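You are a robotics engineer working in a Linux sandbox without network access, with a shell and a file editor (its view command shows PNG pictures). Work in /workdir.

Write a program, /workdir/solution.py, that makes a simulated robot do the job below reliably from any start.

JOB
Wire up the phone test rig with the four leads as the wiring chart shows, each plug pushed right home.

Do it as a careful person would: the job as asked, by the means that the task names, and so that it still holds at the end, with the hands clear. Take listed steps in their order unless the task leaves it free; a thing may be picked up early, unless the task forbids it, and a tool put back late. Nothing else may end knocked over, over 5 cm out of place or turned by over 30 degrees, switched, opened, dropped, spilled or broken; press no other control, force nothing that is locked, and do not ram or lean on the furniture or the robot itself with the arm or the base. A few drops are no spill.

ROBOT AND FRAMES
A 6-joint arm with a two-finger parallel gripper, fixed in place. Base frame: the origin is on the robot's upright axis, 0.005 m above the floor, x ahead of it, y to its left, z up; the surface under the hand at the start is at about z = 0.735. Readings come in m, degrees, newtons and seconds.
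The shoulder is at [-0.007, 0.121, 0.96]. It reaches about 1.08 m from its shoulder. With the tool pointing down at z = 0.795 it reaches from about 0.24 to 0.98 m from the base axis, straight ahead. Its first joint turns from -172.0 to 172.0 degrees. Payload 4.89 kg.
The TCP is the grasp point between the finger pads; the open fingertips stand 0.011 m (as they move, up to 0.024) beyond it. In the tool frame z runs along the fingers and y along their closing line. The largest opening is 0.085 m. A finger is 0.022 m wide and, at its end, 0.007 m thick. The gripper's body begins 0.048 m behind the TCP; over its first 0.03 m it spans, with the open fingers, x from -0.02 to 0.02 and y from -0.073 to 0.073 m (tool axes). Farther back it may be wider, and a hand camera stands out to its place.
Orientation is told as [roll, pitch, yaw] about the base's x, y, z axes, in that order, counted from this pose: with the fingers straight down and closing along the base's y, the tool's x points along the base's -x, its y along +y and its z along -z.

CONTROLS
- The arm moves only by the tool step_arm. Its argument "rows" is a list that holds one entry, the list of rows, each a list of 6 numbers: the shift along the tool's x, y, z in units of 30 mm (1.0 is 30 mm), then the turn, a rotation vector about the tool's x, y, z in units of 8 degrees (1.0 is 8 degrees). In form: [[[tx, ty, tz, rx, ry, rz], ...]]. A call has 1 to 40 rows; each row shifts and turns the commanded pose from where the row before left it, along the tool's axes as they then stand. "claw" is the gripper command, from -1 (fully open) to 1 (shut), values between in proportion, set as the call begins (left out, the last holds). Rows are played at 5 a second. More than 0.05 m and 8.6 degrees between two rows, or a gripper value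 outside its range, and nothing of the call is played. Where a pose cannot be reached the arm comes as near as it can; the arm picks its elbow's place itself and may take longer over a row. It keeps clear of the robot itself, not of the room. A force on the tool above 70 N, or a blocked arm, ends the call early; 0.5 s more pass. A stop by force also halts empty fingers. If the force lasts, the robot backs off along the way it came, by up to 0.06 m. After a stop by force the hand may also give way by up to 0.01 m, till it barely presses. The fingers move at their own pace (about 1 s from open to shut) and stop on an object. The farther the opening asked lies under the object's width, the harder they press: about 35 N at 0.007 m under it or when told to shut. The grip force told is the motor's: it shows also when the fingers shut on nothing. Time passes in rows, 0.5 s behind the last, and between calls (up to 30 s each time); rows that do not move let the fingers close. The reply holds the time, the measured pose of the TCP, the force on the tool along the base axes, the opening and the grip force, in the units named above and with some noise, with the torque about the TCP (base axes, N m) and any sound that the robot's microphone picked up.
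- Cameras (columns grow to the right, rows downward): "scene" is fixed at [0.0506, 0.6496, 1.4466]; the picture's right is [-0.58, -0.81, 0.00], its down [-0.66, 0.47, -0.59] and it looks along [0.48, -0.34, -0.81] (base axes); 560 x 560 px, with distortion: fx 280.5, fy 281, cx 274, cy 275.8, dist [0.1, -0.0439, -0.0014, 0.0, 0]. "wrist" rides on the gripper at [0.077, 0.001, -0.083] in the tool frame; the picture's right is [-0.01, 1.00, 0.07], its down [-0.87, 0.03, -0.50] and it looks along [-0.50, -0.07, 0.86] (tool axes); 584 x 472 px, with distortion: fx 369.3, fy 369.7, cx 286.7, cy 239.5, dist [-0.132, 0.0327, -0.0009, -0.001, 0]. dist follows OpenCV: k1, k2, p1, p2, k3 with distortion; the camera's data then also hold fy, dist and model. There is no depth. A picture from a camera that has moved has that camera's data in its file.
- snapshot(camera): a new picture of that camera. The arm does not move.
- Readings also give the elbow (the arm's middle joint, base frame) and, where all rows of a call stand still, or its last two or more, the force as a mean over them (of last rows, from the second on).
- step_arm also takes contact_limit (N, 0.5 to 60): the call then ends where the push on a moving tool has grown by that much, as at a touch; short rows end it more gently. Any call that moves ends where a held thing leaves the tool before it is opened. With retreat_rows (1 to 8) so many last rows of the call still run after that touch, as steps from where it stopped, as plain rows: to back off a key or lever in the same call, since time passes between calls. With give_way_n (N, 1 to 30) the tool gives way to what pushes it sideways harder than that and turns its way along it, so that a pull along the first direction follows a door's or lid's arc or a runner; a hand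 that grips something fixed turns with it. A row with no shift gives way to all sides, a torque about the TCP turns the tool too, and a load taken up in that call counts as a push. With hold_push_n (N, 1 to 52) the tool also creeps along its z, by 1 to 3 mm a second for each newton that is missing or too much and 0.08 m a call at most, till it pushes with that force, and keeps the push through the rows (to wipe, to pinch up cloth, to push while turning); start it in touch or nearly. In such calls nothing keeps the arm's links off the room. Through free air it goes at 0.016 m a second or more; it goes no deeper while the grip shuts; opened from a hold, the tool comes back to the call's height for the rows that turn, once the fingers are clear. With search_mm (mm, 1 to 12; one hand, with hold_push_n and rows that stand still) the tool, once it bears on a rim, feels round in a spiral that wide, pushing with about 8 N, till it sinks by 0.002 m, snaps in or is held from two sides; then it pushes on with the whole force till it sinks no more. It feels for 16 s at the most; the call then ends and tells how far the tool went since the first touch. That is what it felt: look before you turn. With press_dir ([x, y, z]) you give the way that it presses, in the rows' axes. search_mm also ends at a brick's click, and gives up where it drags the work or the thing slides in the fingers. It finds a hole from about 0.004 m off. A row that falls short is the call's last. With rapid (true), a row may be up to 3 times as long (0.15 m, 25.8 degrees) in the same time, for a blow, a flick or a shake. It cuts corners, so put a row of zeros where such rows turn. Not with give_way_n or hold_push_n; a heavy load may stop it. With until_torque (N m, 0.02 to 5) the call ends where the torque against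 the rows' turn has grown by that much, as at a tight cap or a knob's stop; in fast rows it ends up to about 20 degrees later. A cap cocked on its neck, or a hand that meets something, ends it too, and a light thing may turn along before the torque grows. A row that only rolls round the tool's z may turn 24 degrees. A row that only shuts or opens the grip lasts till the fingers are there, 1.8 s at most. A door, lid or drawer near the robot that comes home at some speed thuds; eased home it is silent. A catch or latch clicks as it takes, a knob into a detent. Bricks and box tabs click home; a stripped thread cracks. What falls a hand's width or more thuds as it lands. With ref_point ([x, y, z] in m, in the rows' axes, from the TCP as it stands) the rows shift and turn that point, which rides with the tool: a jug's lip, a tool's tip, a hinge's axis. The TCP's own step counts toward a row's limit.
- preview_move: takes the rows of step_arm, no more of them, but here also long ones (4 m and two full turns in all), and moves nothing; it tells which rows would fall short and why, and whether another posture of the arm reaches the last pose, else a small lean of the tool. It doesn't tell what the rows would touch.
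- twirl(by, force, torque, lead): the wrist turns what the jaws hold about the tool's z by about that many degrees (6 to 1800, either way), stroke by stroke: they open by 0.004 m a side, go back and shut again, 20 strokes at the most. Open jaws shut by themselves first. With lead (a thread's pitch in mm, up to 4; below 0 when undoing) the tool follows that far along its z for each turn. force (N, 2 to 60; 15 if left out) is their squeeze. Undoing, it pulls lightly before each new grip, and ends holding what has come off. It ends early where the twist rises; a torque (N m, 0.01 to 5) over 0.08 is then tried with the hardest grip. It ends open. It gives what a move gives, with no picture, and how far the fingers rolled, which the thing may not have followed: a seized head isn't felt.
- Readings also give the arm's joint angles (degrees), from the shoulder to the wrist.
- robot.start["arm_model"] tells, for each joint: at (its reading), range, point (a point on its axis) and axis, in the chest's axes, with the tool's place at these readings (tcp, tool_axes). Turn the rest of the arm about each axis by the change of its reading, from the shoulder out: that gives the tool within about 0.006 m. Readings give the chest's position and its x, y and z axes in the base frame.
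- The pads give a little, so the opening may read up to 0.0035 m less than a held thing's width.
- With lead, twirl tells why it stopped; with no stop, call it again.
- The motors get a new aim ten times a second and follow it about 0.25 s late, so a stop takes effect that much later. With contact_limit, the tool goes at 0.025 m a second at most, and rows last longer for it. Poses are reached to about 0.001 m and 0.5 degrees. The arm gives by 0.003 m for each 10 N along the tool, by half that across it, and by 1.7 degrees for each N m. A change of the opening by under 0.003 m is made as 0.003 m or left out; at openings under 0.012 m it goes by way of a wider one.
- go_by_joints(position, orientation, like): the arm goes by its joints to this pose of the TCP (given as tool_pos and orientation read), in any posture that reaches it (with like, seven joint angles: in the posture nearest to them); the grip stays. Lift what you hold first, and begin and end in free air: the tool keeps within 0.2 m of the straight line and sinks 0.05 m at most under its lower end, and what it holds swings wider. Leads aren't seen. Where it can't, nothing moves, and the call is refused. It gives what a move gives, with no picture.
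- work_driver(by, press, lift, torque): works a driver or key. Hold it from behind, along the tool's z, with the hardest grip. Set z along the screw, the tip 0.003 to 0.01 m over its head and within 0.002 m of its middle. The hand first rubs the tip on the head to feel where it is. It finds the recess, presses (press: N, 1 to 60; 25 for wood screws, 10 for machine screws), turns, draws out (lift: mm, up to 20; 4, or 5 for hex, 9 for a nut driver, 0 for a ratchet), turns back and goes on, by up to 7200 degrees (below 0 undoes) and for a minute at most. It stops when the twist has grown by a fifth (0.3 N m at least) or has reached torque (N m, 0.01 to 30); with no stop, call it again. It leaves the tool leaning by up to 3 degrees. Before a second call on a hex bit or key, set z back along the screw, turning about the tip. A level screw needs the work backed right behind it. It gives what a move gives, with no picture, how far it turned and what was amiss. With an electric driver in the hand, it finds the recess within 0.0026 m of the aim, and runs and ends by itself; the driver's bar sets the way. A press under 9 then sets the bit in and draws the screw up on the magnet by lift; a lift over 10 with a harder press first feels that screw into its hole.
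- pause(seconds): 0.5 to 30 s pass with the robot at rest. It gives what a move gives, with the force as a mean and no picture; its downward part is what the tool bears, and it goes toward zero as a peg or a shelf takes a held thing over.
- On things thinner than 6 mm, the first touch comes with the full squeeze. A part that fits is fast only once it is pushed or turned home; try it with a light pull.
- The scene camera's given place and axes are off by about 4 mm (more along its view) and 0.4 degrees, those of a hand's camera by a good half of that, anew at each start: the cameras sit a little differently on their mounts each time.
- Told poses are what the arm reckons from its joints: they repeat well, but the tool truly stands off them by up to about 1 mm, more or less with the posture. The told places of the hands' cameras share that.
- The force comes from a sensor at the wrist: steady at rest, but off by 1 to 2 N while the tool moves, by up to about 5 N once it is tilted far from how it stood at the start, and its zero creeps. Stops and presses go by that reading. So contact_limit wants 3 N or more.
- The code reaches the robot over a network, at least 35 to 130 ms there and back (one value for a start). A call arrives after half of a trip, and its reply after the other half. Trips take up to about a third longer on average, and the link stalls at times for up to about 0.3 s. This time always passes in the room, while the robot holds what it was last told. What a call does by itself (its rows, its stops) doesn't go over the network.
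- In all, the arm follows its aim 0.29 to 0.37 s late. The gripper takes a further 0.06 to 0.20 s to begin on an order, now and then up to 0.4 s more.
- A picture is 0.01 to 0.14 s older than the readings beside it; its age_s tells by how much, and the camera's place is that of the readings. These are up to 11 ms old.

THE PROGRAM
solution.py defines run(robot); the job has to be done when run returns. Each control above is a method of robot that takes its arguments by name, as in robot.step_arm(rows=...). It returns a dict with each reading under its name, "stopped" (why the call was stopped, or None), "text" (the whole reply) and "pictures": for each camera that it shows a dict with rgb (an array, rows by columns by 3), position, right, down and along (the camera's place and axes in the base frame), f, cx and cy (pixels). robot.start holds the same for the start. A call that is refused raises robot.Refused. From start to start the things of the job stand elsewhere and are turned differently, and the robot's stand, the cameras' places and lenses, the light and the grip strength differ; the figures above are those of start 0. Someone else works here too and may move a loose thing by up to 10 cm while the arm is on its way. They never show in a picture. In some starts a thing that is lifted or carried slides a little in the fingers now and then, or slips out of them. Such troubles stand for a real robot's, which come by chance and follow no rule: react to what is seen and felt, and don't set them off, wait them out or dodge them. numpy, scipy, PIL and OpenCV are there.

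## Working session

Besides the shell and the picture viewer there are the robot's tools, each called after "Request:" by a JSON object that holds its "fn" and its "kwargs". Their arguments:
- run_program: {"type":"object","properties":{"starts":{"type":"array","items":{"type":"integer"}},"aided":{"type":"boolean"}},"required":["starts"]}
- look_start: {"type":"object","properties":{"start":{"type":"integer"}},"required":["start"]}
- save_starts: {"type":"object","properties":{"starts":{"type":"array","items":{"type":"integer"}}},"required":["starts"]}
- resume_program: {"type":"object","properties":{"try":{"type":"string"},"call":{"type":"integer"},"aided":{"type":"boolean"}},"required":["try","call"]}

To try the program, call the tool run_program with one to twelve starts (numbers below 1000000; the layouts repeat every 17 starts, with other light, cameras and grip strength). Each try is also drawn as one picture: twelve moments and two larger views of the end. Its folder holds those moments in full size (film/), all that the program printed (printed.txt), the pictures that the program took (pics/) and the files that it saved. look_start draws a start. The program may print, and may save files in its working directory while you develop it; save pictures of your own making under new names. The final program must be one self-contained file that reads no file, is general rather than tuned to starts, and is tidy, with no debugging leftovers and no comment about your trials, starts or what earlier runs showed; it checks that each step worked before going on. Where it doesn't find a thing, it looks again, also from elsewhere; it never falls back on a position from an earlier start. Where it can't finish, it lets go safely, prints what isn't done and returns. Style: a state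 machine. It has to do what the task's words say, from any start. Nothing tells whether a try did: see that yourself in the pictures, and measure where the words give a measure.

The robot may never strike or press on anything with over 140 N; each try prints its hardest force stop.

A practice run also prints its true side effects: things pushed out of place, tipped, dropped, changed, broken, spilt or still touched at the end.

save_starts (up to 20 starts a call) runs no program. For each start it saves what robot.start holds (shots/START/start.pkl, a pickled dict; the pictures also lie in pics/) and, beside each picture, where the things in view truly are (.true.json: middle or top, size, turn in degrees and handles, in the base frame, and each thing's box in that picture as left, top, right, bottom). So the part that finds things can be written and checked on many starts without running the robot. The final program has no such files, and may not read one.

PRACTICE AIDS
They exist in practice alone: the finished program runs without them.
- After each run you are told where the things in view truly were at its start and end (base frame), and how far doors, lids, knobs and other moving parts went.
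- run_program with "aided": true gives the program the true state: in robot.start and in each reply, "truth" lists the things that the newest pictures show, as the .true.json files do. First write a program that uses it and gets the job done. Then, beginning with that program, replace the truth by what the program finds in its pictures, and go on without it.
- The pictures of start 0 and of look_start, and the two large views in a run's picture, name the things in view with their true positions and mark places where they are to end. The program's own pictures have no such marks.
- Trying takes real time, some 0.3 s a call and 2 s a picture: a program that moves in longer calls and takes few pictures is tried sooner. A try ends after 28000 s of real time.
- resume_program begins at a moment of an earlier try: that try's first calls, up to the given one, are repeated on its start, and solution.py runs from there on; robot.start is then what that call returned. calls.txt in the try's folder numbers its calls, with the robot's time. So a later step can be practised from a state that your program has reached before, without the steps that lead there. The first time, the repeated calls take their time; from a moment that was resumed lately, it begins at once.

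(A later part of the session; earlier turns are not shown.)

```bash
cd /workdir && cat src/c_sockets.py src/d_chart.py src/e_leads.py
```

```text
# ---------------------------------------------------------------- plugs and sockets

Kind = namedtuple("Kind", "name round width thickness pin_length pin_width pin_thickness")
BARREL = Kind("barrel", True, 0.012, 0.012, 0.010, 0.0055, 0.0055)
WIDE = Kind("wide", False, 0.018, 0.011, 0.009, 0.012, 0.0045)
SLIM = Kind("slim", False, 0.014, 0.009, 0.0065, 0.0083, 0.0026)
JACK = Kind("jack", True, 0.010, 0.010, 0.014, 0.0035, 0.0035)
BODY_HALF = 0.013          # a plug's frame lies in the middle of its body, x towards the pin
SLEEVE_LENGTH = 0.010

Socket = namedtuple("Socket", "name u kind face_brightness")
SOCKETS = {socket.name: socket for socket in (
    Socket("SUPPLY OUT", 0.0, BARREL, 1.0), Socket("HUB IN", 0.069, BARREL, 0.1),
    Socket("HUB SLOW", 0.107, WIDE, 0.1), Socket("HUB FAST", 0.145, WIDE, 0.1),
    Socket("METER IN", 0.197, SLIM, 0.55), Socket("METER OUT", 0.241, WIDE, 0.55),
    Socket("PHONE CHARGE", 0.322, SLIM, 0.55), Socket("PHONE EAR", 0.349, JACK, 0.55),
    Socket("SPEAKER AUX", 0.418, JACK, 0.55))}


def peak_of(scores):
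    """The row and column of a score map's top, between the cells, and its height."""
    row, column = np.unravel_index(np.argmax(scores[1:-1, 1:-1]), np.subtract(scores.shape, 2))
    near = scores[row:row + 3, column:column + 3]
    shifts = [np.clip((a - c) / min(2 * (a - 2 * b + c), -1e-9), -1, 1) for a, b, c in (near[:, 1], near[1])]
    return row + 1 + shifts[0], column + 1 + shifts[1], near[1, 1]


def spot_socket(view, socket, expected, search):
    """The pixel of a socket's middle (a dark hole in a bright rim), or None."""
    cell = 0.00025
    half = np.array([socket.kind.pin_width, socket.kind.pin_thickness]) / 2 + 0.0007

    def grid(extent):
        counts = np.ceil(extent / cell).astype(int)
        return np.stack(np.meshgrid(*(np.arange(-n, n + 1) * cell for n in counts)), -1)

    flat = grid(half + 0.0022)
    beyond = np.linalg.norm(flat, axis=-1) - half[0] if socket.kind.round else (np.abs(flat) - half).max(-1)
    template = blur(np.interp(beyond, [-cell / 2, cell / 2, 0.0007, 0.0009], [0, 1, 1, socket.face_brightness]), 1.3)
    offsets = grid(half + 0.0022 + search)
    pixels = view.project(expected + offsets @ np.array([[1.0, 0, 0], [0, 0, 1.0]]))
    scores = cv2.matchTemplate(sample(view.rgb.mean(-1), pixels), template, cv2.TM_CCOEFF_NORMED)
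    row, column, score = peak_of(scores)
    shift = (np.array([column, row]) - (np.array(scores.shape[::-1]) - 1) / 2) * cell
    place = expected + [shift[0], 0, shift[1]]
    in_sight = sample(view.clear, view.project(place + box_corners((-half[0], 0, -half[1]), (half[0], 0, half[1]))))
    return view.project(place) if score > 0.72 and in_sight.min() > 0.9 else None


def finger_line(view):
    """A point midway between the half-open fingers (in the tool frame), and the camera's ray to it."""
    middle = np.array([-FINGER_HALF_WIDTH, 0, 0.012])
    steps = np.arange(-0.006, 0.006, 0.0001)
    along = np.linspace(-0.004, 0.004, 9)[:, None, None] * UP
    edges = []
    for side in (-1, 1):
        across = side * (view.opening / 2 + steps)
        light = sample(view.rgb.mean(-1), view.project(view.tool.out(middle + along + np.outer(across, [0, 1, 0]))))
        edges.append(across[ndimage.gaussian_filter1d(light.mean(0), 4, order=1, mode="nearest").argmin()])
    ray = view.frame.into(view.tool.out(middle + [0, np.mean(edges), 0]))
    return middle, ray / ray[2]


def small_move(numbers):
    return Frame(numbers[:3], Rotation.from_rotvec(numbers[3:6], degrees=True).as_matrix())


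def fit_sockets(views, finger_view):
    """Fits the rig's frame, the camera's mounting error and each socket's place to the views.

    Returns those three (the sockets only where seen twice), or None if they don't agree.
    """
    names = list(SOCKETS)
    nominal = np.array([[SOCKETS[name].u, 0, SOCKET_HEIGHT] for name in names])
    sights = [(view, index, spot_socket(view, SOCKETS[name], nominal[index], 0.011))
              for view in views for index, name in enumerate(names)
              if abs(view.frame.origin[0] - nominal[index, 0]) < 0.16]
    sights = [(view, index, view.rays(pixel) @ view.frame.axes) for view, index, pixel in sights if pixel is not None]
    if len({index for _, index, _ in sights}) < 5:
        return None
    spread = np.r_[0.02, 0.02, 0.0002, 0.1, 0.1, 5.0, [0.002] * 3, [0.25] * 3, [0.002, 0.0005, 0.0005] * len(names)]

    def unpack(x):
        x = x * spread
        return small_move(x[:6]), small_move(x[6:12]), nominal + x[12:].reshape(-1, 3)

    def misses(x):
        rig, mount_error, places = unpack(x)
        local = np.array([(view.frame @ mount_error).into(rig.out(places[index])) for view, index, _ in sights])
        return local[:, :2] - np.array([ray[:2] for _, _, ray in sights]) * local[:, 2:]

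    def residuals(x):
        local = (finger_view.frame @ unpack(x)[1]).into(finger_view.tool.out(middle))
        return np.r_[misses(x).ravel() / 0.00015, (local[0] - middle_ray[0] * local[2]) / 0.00005, x]

    middle, middle_ray = finger_line(finger_view)
    x = optimize.least_squares(residuals, np.zeros(len(spread)), loss="soft_l1", f_scale=3.0, max_nfev=25).x
    good = np.linalg.norm(misses(x), axis=1) < 0.001
    if good.mean() < 0.75:
        return None
    counts = np.bincount([index for (_, index, _), ok in zip(sights, good) if ok], minlength=len(names))
    rig, mount_error, places = unpack(x)
    return rig, mount_error, {name: places[index] for index, name in enumerate(names) if counts[index] >= 2}


# ---------------------------------------------------------------- the chart

CHART_WIDTH, CHART_DEPTH, CHART_HEIGHT = 0.42, 0.167, 0.262
CHART_ROWS = (0.65, 0.45, 0.25, 0.05)


def on_chart(across, up):
    """Points of the chart's face, given as shares of its width and height."""
    across, up = np.broadcast_arrays(across, up)
    return np.stack([(across - 0.5) * CHART_WIDTH, up * CHART_DEPTH, 0.003 + up * CHART_HEIGHT], -1)


def chart_looks():
    normal = np.array([0, -CHART_HEIGHT, CHART_DEPTH]) / np.hypot(CHART_HEIGHT, CHART_DEPTH)

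    def field(colour, x0, x1, y0, y1, columns, rows):
        points = patch(colour, (x0, y0, 0), (x1, y1, 0), (columns, rows, 1), normal)
        points[:, :3] = on_chart(points[:, 0], points[:, 1])
        return points

    fields = [field(PAPER, x, x + 0.04, 0, 1, 1, 12) for x in (0, 0.96)]
    chain = (PAPER, CHARCOAL, BLUE, CRIMSON, GREY)
    for y, left, right in zip(CHART_ROWS, chain, chain[1:]):
        fields += [field(PAPER, 0.04, 0.96, y - 0.035, y, 12, 1), field(PAPER, 0.33, 0.67, y, y + 0.03, 7, 1)]
        for x, colour in ((0.04, left), (0.675, right)):
            fields += [field(colour, x, x + 0.04, y, y + 0.165, 1, 4),
                       field(colour, x + 0.245, x + 0.285, y, y + 0.165, 1, 4),
                       field(np.add(colour, 30), x + 0.04, x + 0.245, y - 0.02, y + 0.185, 3, 3)]
    return np.vstack(fields)


class Chart(namedtuple("Chart", "frame size")):
    """The chart's frame, in the middle of its lower edge, and its size along that frame's axes."""

    def at(self, across, up):
        return self.frame.out(self.size * on_chart(across, up))

    def solid(self):
        face = on_chart([-0.02, 1.02, -0.02, 1.02], [-0.02, -0.02, 1.03, 1.03]) + [0, -0.006, 0.004]
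        return self.frame.out(self.size * np.vstack([face, face * [1, 1.2, 0]]))


def find_chart(views):
    """The chart in the rig frame, or None."""
    blue_tile = on_chart(0.18, 0.33)
    spots = blue_spots(views, blue_tile[2], 0.02)
    spots = spots[(np.abs(spots[:, 0] - RIG_MIDDLE[0]) < 0.7) & (np.abs(spots[:, 1] - 0.15) < 0.45)]
    if not len(spots):
        return None
    likeness = Likeness(chart_looks(), views)
    rough, _ = likeness.search(blue_tile, spots, range(-70, 71, 7))

    def scores(x):
        return np.maximum(likeness.scores([[x[0], x[1], 0]], x[2], x[3:]), 0)

    x = np.r_[rough.origin[:2], rough.heading, 1.0, 1.0, 1.0]
    for _ in range(2):
        simplex = np.vstack([x, x + np.diag([0.015, 0.015, 4.0, 0.05, 0.05, 0.05])])
        x = optimize.minimize(lambda x: np.var(x[3:]) - (scores(x) ** 4).sum(), x, method="Nelder-Mead",
                              options={"initial_simplex": simplex, "maxfev": 250}).x
    return Chart(Frame([x[0], x[1], 0], turn(x[2])), x[3:]) if scores(x).max() > 0.68 else None


def read_off(views, points):
    """The colours at the points, from the first view that shows them all, or None."""
    for view in views:
        boxes = [box_corners(*box) for box in RIG_BOXES] if points[..., 1].min() > 0.01 else []
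        pixels = view.project(points)
        if sample(view.clear & ~view.silhouette(boxes), pixels).min() > 0.99:
            return sample(view.rgb, pixels)
    return None


def line_colour(views, chart, row):
    """The colour of the lead that is drawn in a row of the chart, or None if it is hidden."""
    rgb = read_off(views, chart.at(np.linspace(0.42, 0.58, 9)[:, None], row + np.linspace(0.015, 0.08, 14)))
    if rgb is None:
        return None
    colours = tones(np.median(rgb, axis=0))
    light, red, yellow = (colours - colours[colours[:, 0].argmax()]).T
    if (red + yellow).max() > 0.5:
        return "orange"
    if red.min() < -0.25:
        return "green"
    return "black" if light.min() < -0.7 else "white"


def hub_port(chart_views, chart, socket_views):
    """The hub's wide socket whose label is the word that the chart gives, or None if that isn't clear."""
    tile = read_off(chart_views, chart.at(np.arange(0.06, 0.305, 0.002),
                                          CHART_ROWS[1] + np.arange(0.1, -0.01, -0.003)[:, None]))
    matches = {}
    for name in ("HUB SLOW", "HUB FAST"):
        u, w = np.meshgrid(SOCKETS[name].u + np.linspace(-0.018, 0.018, 140), np.linspace(0.0255, 0.0135, 48))
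        label = read_off(socket_views[::-1], np.stack([u, 0 * u, w], -1))
        if tile is None or label is None:
            return None
        words = [cv2.resize(label.mean(-1), (width, height), interpolation=cv2.INTER_AREA)
                 for width in range(70, 101, 2) for height in (23, 26)]
        matches[name] = max(cv2.matchTemplate(tile.mean(-1), word, cv2.TM_CCOEFF_NORMED).max() for word in words)
    worse, better = sorted(matches, key=matches.get)
    return better if matches[better] > matches[worse] + 0.1 else None


def read_wiring(chart_views, chart, socket_views):
    """The chart's rows as a lead's colour and its two sockets, or None."""
    colours = [line_colour(chart_views, chart, row) for row in CHART_ROWS]
    port = hub_port(chart_views, chart, socket_views)
    if port is None or None in colours or len(set(colours)) < len(colours):
        return None
    ends = [("SUPPLY OUT", "HUB IN"), (port, "METER IN"), ("METER OUT", "PHONE CHARGE"), ("PHONE EAR", "SPEAKER AUX")]
    return list(zip(colours, ends))


# ---------------------------------------------------------------- leads in the pictures

WORK_AREA = ((-0.36, -0.26), (0.72, 0.40))
CABLE_RADIUS = 0.002
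LEAD_LENGTH = 0.37         # from the middle of one plug to that of the other
TRACE_STEP = 0.005
EDGE_CHANNELS = {"black": (-1 / 3, -1 / 3, -1 / 3), "white": (1 / 3, 1 / 3, 1 / 3),
                 "orange": (0.5, 0.0, -0.5), "green": (-1.0, 1.0, 0.0)}


def ramp(values, low, high):
    return np.clip((values - low) / (high - low), 0, 1)


class Sight:
    """A view of the table, with how much each pixel looks like each of the leads."""

    def __init__(self, view, solids):
        self.view = view
        self.open = view.clear & ~view.silhouette(solids, 3)
        scale = view.lens[0, 0] / view.frame.origin[2]
        colours = tones(blur(view.rgb, max(0.6, 0.0004 * scale)))
        light, red, yellow = np.moveaxis(colours - tones(self.background(0.07 * scale)), -1, 0)
        side = int(0.022 * scale) | 1
        square = np.ones((side, side), np.uint8)
        lighter = np.minimum(light, cv2.morphologyEx(colours[..., 0], cv2.MORPH_TOPHAT, square))
        darker = np.minimum(-light, cv2.morphologyEx(colours[..., 0], cv2.MORPH_BLACKHAT, square))
        grey = ramp(np.hypot(red, yellow), 0.32, 0.2)
        self.likeness = {"black": ramp(darker, 0.28, 0.55) * grey,
                         "white": ramp(lighter, 0.08, 0.22) * grey,
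                         "orange": ramp(yellow + red, 0.25, 0.65),
                         "green": ramp(-red, 0.12, 0.36)}

    def background(self, window):
        """The table's colour without the leads: a wide median over the open pixels."""
        rgb, weight = self.view.rgb[2::4, 2::4].astype(np.float32), self.open[2::4, 2::4].astype(np.float32)
        nearby = blur(rgb * weight[..., None], window / 16) / (blur(weight, window / 16)[..., None] + 1e-6)
        filled = np.where(weight[..., None] > 0, rgb, nearby).astype(np.uint8)
        return cv2.resize(cv2.medianBlur(filled, int(window / 4) | 1), self.open.shape[::-1])

    def weigh(self, points):
        """The points' pixels, and how well this view shows each: near and from above is best."""
        pixels = self.view.project(points)
        offsets = self.view.frame.origin - points
        density = offsets[..., 2] / np.linalg.norm(offsets, axis=-1) ** 3
        return pixels, (sample(self.open, pixels) > 0.99) * (density > 1.5) * density ** 2


def likeness_at(sights, colour, points):
    """How much the points look like the lead in the sights that show them, and whether any does."""
    total, weights = 0.0, 0.0
    for sight in sights:
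        pixels, weight = sight.weigh(points)
        total = total + weight * sample(sight.likeness[colour], pixels)
        weights = weights + weight
    return total / (weights + 1e-9), weights > 0


def table_grid(height, cell=0.0015):
    (u0, v0), (u1, v1) = WORK_AREA
    return np.stack(np.meshgrid(np.arange(u0, u1, cell), np.arange(v0, v1, cell), [height]), -1)[:, :, 0]


def plug_pattern(kind):
    """Points around a plug that lies flat, and weights: above zero where the lead's colour belongs."""
    def strip(weight, xs, ys, height):
        points = np.array([[x, side * y, height] for x in xs for y in ys for side in (-1, 1)])
        return np.c_[points, np.full(len(points), weight / len(points))]

    half, level = kind.width / 2, kind.thickness * (0.5 if kind.round else 0.8)
    along = np.linspace(-0.0115, 0.0115, 7)
    pattern = np.vstack([
        strip(0.45, along, [0.001, half - 0.0025], level), strip(0.25, along, [half - 0.0012], level),
        strip(0.3, [-0.016, -0.019, -0.022, -0.026, -0.03], [0.0006], kind.thickness / 2),
        strip(-0.4, along, [half + 0.0018], level),
        strip(-0.2, [-0.018, -0.021], [0.0055], level),
        strip(-0.15, [0.0165], [kind.pin_width / 2 + 0.0015], level),
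        strip(-0.25, BODY_HALF + kind.pin_length + np.array([0.002, 0.005]), [0.0008], kind.thickness / 2)])
    return pattern[:, :3], pattern[:, 3]


def pattern_scores(sights, colour, kind, origins, axes):
    """Scores of the plug's pattern for each of the axes at each of the origins."""
    places, weights = plug_pattern(kind)
    places = places - kind.thickness / 2 * UP
    points = np.asarray(origins)[:, None, None] + np.einsum("hij,nj->hni", axes, places)
    return likeness_at(sights, colour, points)[0] @ weights


def plug_guesses(sights, colour, kind, count=4):
    """Rough frames of the places that look most like such a plug lying on the table."""
    grid = table_grid(kind.thickness / 2)
    thick = blur(likeness_at(sights, colour, grid)[0], 2.2)
    spots = grid[thick > max(0.62, np.sort(thick, None)[-700])]
    headings = np.arange(0, 360, 7.5)
    if not len(spots):
        return []
    scores = pattern_scores(sights, colour, kind, spots, [turn(heading) for heading in headings])
    guesses = []
    while len(guesses) < count and scores.max() > 0.4:
        spot, way = np.unravel_index(scores.argmax(), scores.shape)
        guesses.append(Frame(spots[spot], turn(headings[way])))
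        near = np.abs(guesses[-1].into(spots)[:, :2]) < (0.014, 0.008)
        scores[np.ix_(near.all(1), np.abs(wrap(headings - headings[way])) < 50)] = 0
    return guesses


def ring(x, radius, count=24):
    angles = np.linspace(0, 2 * np.pi, count, endpoint=False)
    return np.c_[np.full(count, x), radius * np.cos(angles), radius * np.sin(angles)]


@functools.lru_cache(None)
def plug_shapes(kind):
    """The body, with its rounded edges, and the sleeve as convex sets of points."""
    rounding = 0.0004 if kind.round else 0.0012
    sweep = np.radians([0, 22.5, 45, 67.5, 90])
    ends = [(side * (BODY_HALF - rounding * (1 - np.sin(a))), rounding * np.cos(a)) for a in sweep for side in (-1, 1)]
    if kind.round:
        body = np.vstack([ring(x, kind.width / 2 - rounding + radius) for x, radius in ends])
    else:
        core = np.array([0, kind.width / 2 - rounding, kind.thickness / 2 - rounding])
        body = np.vstack([ring(x, radius + 1e-6) for x, radius in ends])
        body = body + np.sign(body) * core
    return body, np.vstack([ring(-BODY_HALF, 0.0034), ring(-BODY_HALF - SLEEVE_LENGTH, 0.0024)])


def outline(view, frame, shape, count):
    """Evenly spaced points of a convex shape's outline in a view, their normals, and the outline itself."""
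    pixels = view.project(frame.out(shape)).astype(np.float32)
    order = cv2.convexHull(pixels, returnPoints=False).ravel()
    loop = np.r_[order, order[0]]
    sides = np.diff(pixels[loop], axis=0)
    lengths = np.linalg.norm(sides, axis=1) + 1e-9
    marks = (np.arange(count) + 0.5) / count * lengths.sum()
    index = np.searchsorted(np.cumsum(lengths), marks)
    share = (1 - (np.cumsum(lengths)[index] - marks) / lengths[index])[:, None]
    normals = sides[index, ::-1] * [1, -1] / lengths[index, None]
    return shape[loop[index]] * (1 - share) + shape[loop[index + 1]] * share, normals, pixels[order]


def plug_outline(view, frame, kind):
    """Points of the plug's outline against the background (in the plug's frame), and their normals."""
    def outside(points, hull):
        return np.array([cv2.pointPolygonTest(hull, pixel.tolist(), True) < -1.0
                         for pixel in view.project(frame.out(points))])

    body, sleeve = plug_shapes(kind)
    cable = np.vstack([ring(-BODY_HALF - 0.005, CABLE_RADIUS), ring(-0.04, CABLE_RADIUS + 0.0005)])
    body_points, body_normals, body_hull = outline(view, frame, body, 56)
    sleeve_points, sleeve_normals, sleeve_hull = outline(view, frame, sleeve, 14)
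    cable_hull = outline(view, frame, cable, 1)[2]
    keep = np.r_[outside(body_points, sleeve_hull), outside(sleeve_points, body_hull)]
    points = np.vstack([body_points, sleeve_points])
    keep &= outside(points, cable_hull)
    return points[keep], np.vstack([body_normals, sleeve_normals])[keep]


def find_edges(view, colour, pixels, normals, reach):
    """How far along each normal the lead's colour ends (in pixels), and how clear that edge is."""
    steps = np.arange(-np.ceil(reach) - 1.5, np.ceil(reach) + 1.6, 0.5)
    beside = np.array([-1.0, 0.0, 1.0])[:, None, None, None] * (normals[:, ::-1] * [1, -1])[:, None]
    profiles = sample(view.rgb, pixels[:, None] + steps[:, None] * normals[:, None] + beside).mean(0)
    falls = -ndimage.gaussian_filter1d(profiles @ EDGE_CHANNELS[colour], 1.4, order=1, mode="nearest")
    best = 1 + np.argmax((falls * np.exp(-0.5 * (steps / reach) ** 2))[:, 1:-1], axis=1)
    before, peak, after = (falls[np.arange(len(best)), best + k] for k in (-1, 0, 1))
    between = np.clip((before - after) / np.minimum(2 * (before - 2 * peak + after), -1e-6), -1, 1)
    return steps[best] + 0.5 * between, ramp(peak, 0.8, max(2.5, 0.5 * np.percentile(peak, 75)))


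def fit_plug(views, masks, colour, kind, guess, spread, start=np.zeros(6)):
    """Fits the plug's outline to the edges in the views (where their masks allow).

    The spread tells how far the guess may be off: along, then about, the plug's axes.
    The search begins `start` such spreads from the guess.
    Returns the frame and the share of the outline that lies on an edge.
    """
    x, agreement = np.r_[start, np.zeros(2 * len(views))], 0.0
    view_error = 0.0005 * (len(views) > 1)
    for reach in (0.003, 0.002, 0.0012, 0.0008, 0.0008):
        frame = guess @ small_move(x[:6] * spread)
        nudged = [guess @ small_move((x[:6] + 0.05 * e) * spread) for e in np.eye(6)]
        rows, misses, weights = [], [], []
        for index, (view, mask) in enumerate(zip(views, masks)):
            depth = view.frame.into(frame.origin)[2]
            if depth < 0.05 or not sample(np.ones(mask.shape), view.project(frame.origin)):
                continue
            scale, shift = view.lens[0, 0] / depth, slice(6 + 2 * index, 8 + 2 * index)
            points, normals = plug_outline(view, frame, kind)
            pixels = view.project(frame.out(points))
            shown = sample(mask, pixels) > 0.99
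            if shown.sum() < 8:
                continue
            points, normals, pixels = points[shown], normals[shown], pixels[shown]
            offsets, clarity = find_edges(view, colour, pixels + x[shift] * view_error * scale, normals,
                                          max(reach * scale, 1.5))
            slopes = np.zeros((len(points), len(x)))
            slopes[:, :6] = ((np.array([view.project(f.out(points)) for f in nudged]) - pixels) * normals).sum(-1).T / 0.05
            slopes[:, shift] = normals * view_error * scale
            noise = 0.4 + 0.0001 * scale
            rows.append(slopes / noise)
            misses.append(offsets / noise)
            weights.append(clarity)
        if not rows:
            return guess, 0.0
        rows, misses, clarity = np.vstack(rows), np.concatenate(misses), np.concatenate(weights)
        step = np.zeros(len(x))
        for softness in (reach / 0.0006, reach / 0.0008, 1.0):
            weight = 0.3 * clarity / (1 + ((misses - rows @ step) / softness) ** 2)
            step = np.linalg.solve(rows.T @ (weight[:, None] * rows) + np.eye(len(x)), rows.T @ (weight * misses) - x)
        x = x + step
        agreement = float(np.mean(clarity * np.exp(-0.5 * (misses - rows @ step) ** 2)))
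    return guess @ small_move(x[:6] * spread), agreement


Plug = namedtuple("Plug", "colour kind frame score")
LYING_SPREAD = np.array([0.004, 0.004, 0.001, 4.0, 2.5, 12.0])


def refit(sights, plug):
    """The plug as it fits these sights; it is taken to lie nearly flat."""
    spread = LYING_SPREAD * [1, 1, 1, 0.01 if plug.kind.round else 1, 1, 1]
    flat = Frame([*plug.frame.origin[:2], plug.kind.thickness / 2], turn(plug.frame.heading))
    frame, agreement = fit_plug([sight.view for sight in sights], [sight.open for sight in sights],
                                plug.colour, plug.kind, flat, spread)
    pattern = pattern_scores(sights, plug.colour, plug.kind, [frame.origin], [frame.axes]).item()
    return plug._replace(frame=frame, score=(agreement + pattern) / 2)


def find_plugs(sights, colour, kinds):
    """The lead's plugs of the given kinds that lie in these sights, the clearest first."""
    fitted = [refit(sights, Plug(colour, kind, guess, 0.0))
              for kind in set(kinds) for guess in plug_guesses(sights, colour, kind)]
    wanted, plugs = list(kinds), []
    for plug in sorted(fitted, key=lambda plug: -plug.score):
        apart = all((np.abs(other.frame.into(plug.frame.origin)[:2]) > (0.02, 0.008)).any() for other in plugs)
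        if plug.score > 0.45 and apart and plug.kind in wanted:
            wanted.remove(plug.kind)
            plugs.append(plug)
    return plugs


def look_again(sights, plug):
    """The plug as closer sights show it, or None if it isn't there."""
    fits = [refit(sights, plug._replace(frame=plug.frame @ Frame([x, 0, 0], np.eye(3)))) for x in (0, -0.006, 0.006)]
    best = refit(sights, max(fits, key=lambda fit: fit.score))
    return best if best.score > 0.5 else None


def trace_cable(sights, plug, length):
    """Frames along the cable, from the plug's sleeve on, as far as it shows; x points to the plug."""
    place, heading = plug.frame.out([-BODY_HALF - SLEEVE_LENGTH, 0, 0]), plug.frame.heading
    place[2] = 1.5 * CABLE_RADIUS
    bends = np.arange(-36, 37, 3)
    ahead = np.arange(1, 9)[:, None, None] * 0.002
    frames, unseen = [], 0
    while len(frames) * TRACE_STEP < length and unseen < 4:
        points = place - ahead * np.array([unit(heading + bend) for bend in bends])
        likeness = likeness_at(sights, plug.colour, points)[0]
        best = np.argmax(ndimage.gaussian_filter1d(likeness.mean(0), 1.5) - 0.003 * np.abs(bends))
        heading += bends[best]
        place = place - TRACE_STEP * unit(heading)
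        frames.append(Frame(place, turn(heading)))
        unseen = unseen + 1 if likeness[1:4, best].mean() < 0.25 else 0
    return frames[:len(frames) - unseen]


def clutter_at(sights, points, colours=EDGE_CHANNELS):
    """How much the points look like any of the leads."""
    return np.max([likeness_at(sights, colour, points)[0] for colour in colours], axis=0)
```

```bash
cd /workdir && cat src/f_room.py src/g_hold.py
```

```text
# ---------------------------------------------------------------- room for the hand

CAMERA_SOLID = box_corners((0.03, -0.022, -0.125), (0.11, 0.022, -0.068))
WRIST_RADII = np.array([0.045, 0.05, 0.06, 0.06, 0.06, 0.06, 0.06])
CARRY_OPENING = 0.03


@functools.lru_cache(None)
def hand_points(millimetres):
    """Points all over the gripper and its camera, in the tool frame, at an opening."""
    solids = gripper_solids(millimetres / 1000) + [CAMERA_SOLID]
    shares = np.array([(a, b, 8 - a - b) for a in range(9) for b in range(9 - a)]) / 8
    points = np.vstack([(shares @ solid[ConvexHull(solid).simplices]).reshape(-1, 3) for solid in solids])
    return np.vstack([*solids, points[np.unique(np.rint(points / 0.007), axis=0, return_index=True)[1]]])


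class Room:
    """Knows the things that stand on the table, as convex solids, and takes the hand round them."""

    def __init__(self, arm):
        self.arm = arm
        self.solids, self.faces = {}, {}
        for index, box in enumerate(RIG_BOXES + RIG_FEET):
            self.put(("rig", index), box_corners(*box))

    def put(self, name, solid):
        self.solids[name] = solid
        self.faces[name] = np.unique(ConvexHull(solid).equations.round(6), axis=0)

    def remove(self, name):
        self.solids.pop(name, None)
        self.faces.pop(name, None)

    def distance(self, points):
        return np.min([(points @ faces[:, :3].T + faces[:, 3]).max(-1) for faces in self.faces.values()], axis=0)

    def clearance(self, pose, opening):
        hand = pose.tool().out(hand_points(round(1000 * opening)))
        return min(self.distance(hand).min(), (self.distance(self.arm.posture(pose)[2]) - WRIST_RADII).min())

    def is_clear(self, goals, opening):
        """Whether the way through the goals keeps off things, at least as well as its ends do."""
        poses = self.arm.way(*goals, step=0.015)
        margin = min(0.012, *(self.clearance(pose, opening) - 0.002 for pose in (self.arm.pose, poses[-1])))
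        return all(self.clearance(pose, opening) > margin for pose in poses)

    def route(self, *goals, height=0.0, opening=None):
        """A clear way: up to at least the height, along above the goals, and down to the last."""
        opening = max(self.arm.gap, opening or 0)
        for level in (height, 0.07, 0.1, 0.13, 0.17, 0.22, 0.31):
            raised = [pose.at_height(max(pose.tip[2], level, height)) for pose in (self.arm.pose, *goals)]
            if self.is_clear([*raised, goals[-1]], opening):
                break
        return [*raised, goals[-1]]

    def go(self, *goals, height=0.0, opening=None, step=0.03):
        self.arm.travel(*self.route(*goals, height=height, opening=opening), step=step, opening=opening)

    def sight(self, view):
        return Sight(view, self.solids.values())

    def viewpoint(self, frame, heading, tilt, distance):
        """The free pose, nearest to the one asked for, from which the camera sees a plug's place."""
        camera = self.arm.mount
        ray = camera.axes @ [0, -np.sin(np.radians(10)), np.cos(np.radians(10))]
        ends = frame.out([[-0.025, 0, 0], [0.02, 0, 0], [0, -0.015, 0], [0, 0.015, 0]])
        choices = [(abs(swing) / 60 + abs(more_tilt) / 20 + farther / 0.06, swing, more_tilt, farther)
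                   for swing in range(-150, 181, 30) for more_tilt in (-15, 0, 15, 30)
                   for farther in (0, 0.04, 0.09, 0.15, 0.22)]
        for _, swing, more_tilt, farther in sorted(choices):
            pose = Pose(np.zeros(3), heading + swing, tilt + more_tilt - 20)
            pose = pose.shifted(frame.origin - pose.tool().out(camera.origin + (distance + farther) * ray))
            sight_lines = np.linspace(ends, np.tile(pose.tool().out(camera.origin), (len(ends), 1)), 40)[3:]
            if (pose.tip[2] > 0.04 and self.arm.reaches(pose) and self.distance(sight_lines).min() > 0.002
                    and self.clearance(pose, CARRY_OPENING) > 0.012):
                return pose
        return None


# ---------------------------------------------------------------- where to take hold

GRIP_SETBACK = 0.003       # the fingertips hold a plug this far behind its middle
PLUG_LEANS = (14, 18, 11, 22, 26, 30)
FINGER_THICKNESS = 0.0075
LEAST_PLAY, MOST_PLAY = 0.0025, 0.006

Grasp = namedtuple("Grasp", "pose opening cost")


def side_room(sights, frame, half_width):
    """How much bare table lies left and right of a thing, where the fingers would come down."""
    offsets = np.arange(0.003, 0.02, 0.001)
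    room = []
    for side in (1, -1):
        places = np.stack(np.meshgrid(np.arange(-0.011, 0.0111, 0.001), side * (half_width + offsets), [0]), -1)
        points = frame.out(places[:, :, 0])
        points[..., 2] = 0.004
        taken = ndimage.uniform_filter(clutter_at(sights, points), 3).max(1) > 0.5
        room.append(offsets[taken.argmax()] if taken.any() else offsets[-1])
    return np.array(room)


def plan_grasp(room, sights, frame, width, leans):
    """The grasp across a thing whose length lies along the frame's x, or None if the hand can't get there."""
    spare = side_room(sights, frame, width / 2) - FINGER_THICKNESS - 0.0015
    play = np.clip(spare, LEAST_PLAY, MOST_PLAY)
    crowding = ramp(spare, MOST_PLAY, LEAST_PLAY).sum() / 2 + 10 * (spare < LEAST_PLAY - 0.0005).sum()
    for left, right in (play, (LEAST_PLAY, LEAST_PLAY)):
        for rank, lean in enumerate(leans):
            pose = Pose(frame.out([0, (left - right) / 2, 0]), frame.heading, lean)
            pose = pose.at_height(0.001 + FINGER_HALF_WIDTH * abs(np.sin(np.radians(lean))))
            opening = width + left + right
            if all(room.arm.reaches(p) and room.clearance(p, opening) > 0.003 for p in (pose, pose.shifted(0.03 * UP))):
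                return Grasp(pose, opening, crowding + 0.2 * rank)
    return None


def plug_grasp(room, sights, plug):
    """The grasp from which a lying plug can be pushed in, or None."""
    frame = Frame(plug.frame.out([-GRIP_SETBACK, 0, 0]), turn(plug.frame.heading))
    return plan_grasp(room, sights, frame, plug.kind.width, PLUG_LEANS)


def is_good(grasp):
    return grasp is not None and grasp.cost < 10


Pinch = namedtuple("Pinch", "grasp behind turned")


def cable_pinch(room, sights, plug):
    """Where to pinch a plug's cable: the grasp, how far behind the plug, and the hand's turn against it."""
    pinches = []
    for index, frame in enumerate(trace_cable(sights, plug, 0.16)[1:]):
        behind = BODY_HALF + SLEEVE_LENGTH + (index + 2) * TRACE_STEP
        for turned in (0, 180):
            grasp = plan_grasp(room, sights, frame @ Frame(np.zeros(3), turn(turned)), 0.008, (0, 10, -10, 20))
            if grasp:
                pinches.append(Pinch(grasp._replace(cost=grasp.cost + 20 * behind + turned / 120), behind, turned))
    return min(pinches, key=lambda pinch: pinch.grasp.cost, default=None)


def crowding_at(room, sights, spots, colours):
    """How near these leads and the fixed things come to each of the spots: 0 where a plug could lie free."""
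    around = np.stack(np.meshgrid(*[np.arange(-0.05, 0.051, 0.003)] * 2, [0]), -1).reshape(-1, 3)
    nearness = ramp(np.linalg.norm(around, axis=1), 0.055, 0.0)
    points = np.asarray(spots)[:, None] + around
    return (((clutter_at(sights, points, colours) > 0.5) | (room.distance(points) < 0)) * nearness).max(1)


def laying_curve(end, side, width=0.09):
    """Poses that let a hanging lead down in a U, its free plug first, on one side of the held one."""
    radius = width / 2
    leg = (LEAD_LENGTH - np.pi * radius) / 2
    poses = []
    for along in np.arange(LEAD_LENGTH - 0.055, 0, -0.0075):
        angle = np.clip((along - leg) / radius, 0, np.pi)
        back = min(along, leg) + radius * np.sin(angle) - max(along - leg - np.pi * radius, 0)
        rise = np.interp(along, [0, 0.05, 0.215, 0.315], [0.02, 0.03, 0.225, 0.31])
        poses.append(Pose(end.tip + [side * radius * (1 - np.cos(angle)), -back, rise],
                          90 + side * 130 * angle / np.pi, end.lean))
    return poses


# ---------------------------------------------------------------- a plug in the hand

HELD_SPREAD = np.array([0.002, 0.0005, 0.0012, 0.5, 5.0, 0.5])
SEATED_SPREAD = np.array([0.004, 0.001, 0.0005, 0.5, 1.5, 1.5])
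FIRM_PUSH, HARD_PUSH = 17.0, 45.0
PROBES = np.array([(0, 0, 0), (0, 0, 0), (0, 0, -2), (0, 0, 2), (2, 0, 0), (-2, 0, 0), (0, 0, -4), (0, 0, 4)]) / 1000


def seat_frame(place, gap=0.0):
    """The frame of a plug whose body stands this far off the socket at that place."""
    return Frame(place - [0, BODY_HALF + gap, 0], turn(90))


class Hold:
    """A plug between the fingers. `hand` is the hand's pose in the plug's frame."""

    def __init__(self, arm, plug):
        self.arm, self.colour, self.kind = arm, plug.colour, plug.kind
        self.hand = self.squared(plug.frame, arm.tool)
        self.snapped = False

    @staticmethod
    def squared(frame, tool):
        hand = Pose.of(frame.inverse() @ tool)
        return Pose(hand.tip * [1, 0, 1], 0.0, hand.lean)

    @property
    def is_firm(self):
        return abs(self.arm.gap - self.kind.width) < 0.0015

    def frame(self, tool):
        return tool @ self.hand.tool().inverse()

    def pose_at(self, place, depth):
        """The hand's pose with the pin this deep in the socket at that place."""
        return Pose(seat_frame(place, self.kind.pin_length - depth).out(self.hand.tip), 90.0, self.hand.lean)

    def depth(self, place):
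        return self.frame(self.arm.tool).out([BODY_HALF + self.kind.pin_length, 0, 0])[1] - place[1]

    def backdrop_pose(self, place):
        """A pose near a socket where the plug stands out: a white one against the box, others against the table."""
        rise, gap = (0.035, 0.018) if self.colour == "white" else (0.01, 0.095)
        return self.pose_at(place + rise * UP, -gap)

    def look(self, spread=HELD_SPREAD):
        """Sees whether the plug has slid or tilted between the fingers."""
        view = self.arm.look()
        between = ~view.silhouette([view.tool.out(solid) for solid in gripper_solids(self.kind.width - 0.002)])
        expected = self.frame(view.tool)
        fits = [fit_plug([view], [between], self.colour, self.kind, expected, spread, np.array([x, 0, x, 0, pitch, 0]))
                for x in (0, -1.2, 1.2) for pitch in (0, -2, 2)]
        ends = np.array([[-0.02, 0, 0], [0.02, 0, 0]])
        frame, agreement = max(fits, key=lambda fit: fit[1] - 15 * np.linalg.norm(fit[0].out(ends) - expected.out(ends)))
        if agreement > 0.45:
            self.hand = self.squared(frame, view.tool)
        return agreement

    def push(self, limit):
        """Pushes the plug on, following the socket's sideways guidance, till it bears; then eases off."""
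        arm = self.arm
        arm.move(rest=3)
        start, free_force, aside = arm.pose, arm.force, np.zeros(3)
        for ahead in np.arange(0.003, self.kind.pin_length + 0.024, 0.0015):
            moved = arm.move(start.shifted(aside + [0, ahead, 0]), step=0.001, rest=2)
            force, gone = arm.force - free_force, Pose.of(arm.tool).tip[1] - start.tip[1]
            self.snapped |= "snap" in str(arm.reply.get("heard"))
            if not moved or -force[1] > (FIRM_PUSH if self.snapped else limit) or gone > self.kind.pin_length + 0.008:
                break
            aside = np.clip(aside + 0.00015 * force * [1, 0, 1], -0.003, 0.003)
        arm.move(start.shifted(aside + [0, gone, 0]), step=0.002, rest=1)

    def is_caught(self):
        """Whether the pin is in a hole: it then resists being moved to either side."""
        middle, forces = self.arm.pose, []
        for side in (-1, 1, 0):
            self.arm.move(middle.shifted([side * 0.002, -0.0005 * abs(side), 0]), step=0.002, rest=3)
            forces.append(self.arm.force[0])
        return forces[0] - forces[1] > 5.0

    def insert(self, place):
        """Pushes the plug in, trying right around the place if it lands on the rim; False if it never enters."""
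        arm = self.arm
        for probe in PROBES:
            arm.travel(self.pose_at(place, -0.018).at_height(arm.pose.tip[2]), self.pose_at(place, -0.012), step=0.01)
            for gap in (0.005, 0.003):
                arm.travel(self.pose_at(place + probe, -gap), step=0.004, rest=1)
            self.push(FIRM_PUSH)
            if self.snapped:
                return True
            if self.is_caught():
                self.push(HARD_PUSH)
                return True
            depth = self.depth(place)
            arm.travel(arm.pose.shifted([0, -max(depth, 0) - 0.012, 0]), step=0.004)
            if not self.is_firm:
                break
            if abs(depth) < 0.007:
                self.hand = self.hand.shifted([depth, 0, 0])
            arm.travel(self.backdrop_pose(place), step=0.015)
            self.look(HELD_SPREAD * [0.2, 1, 2, 1, 1, 1])
        return False
```

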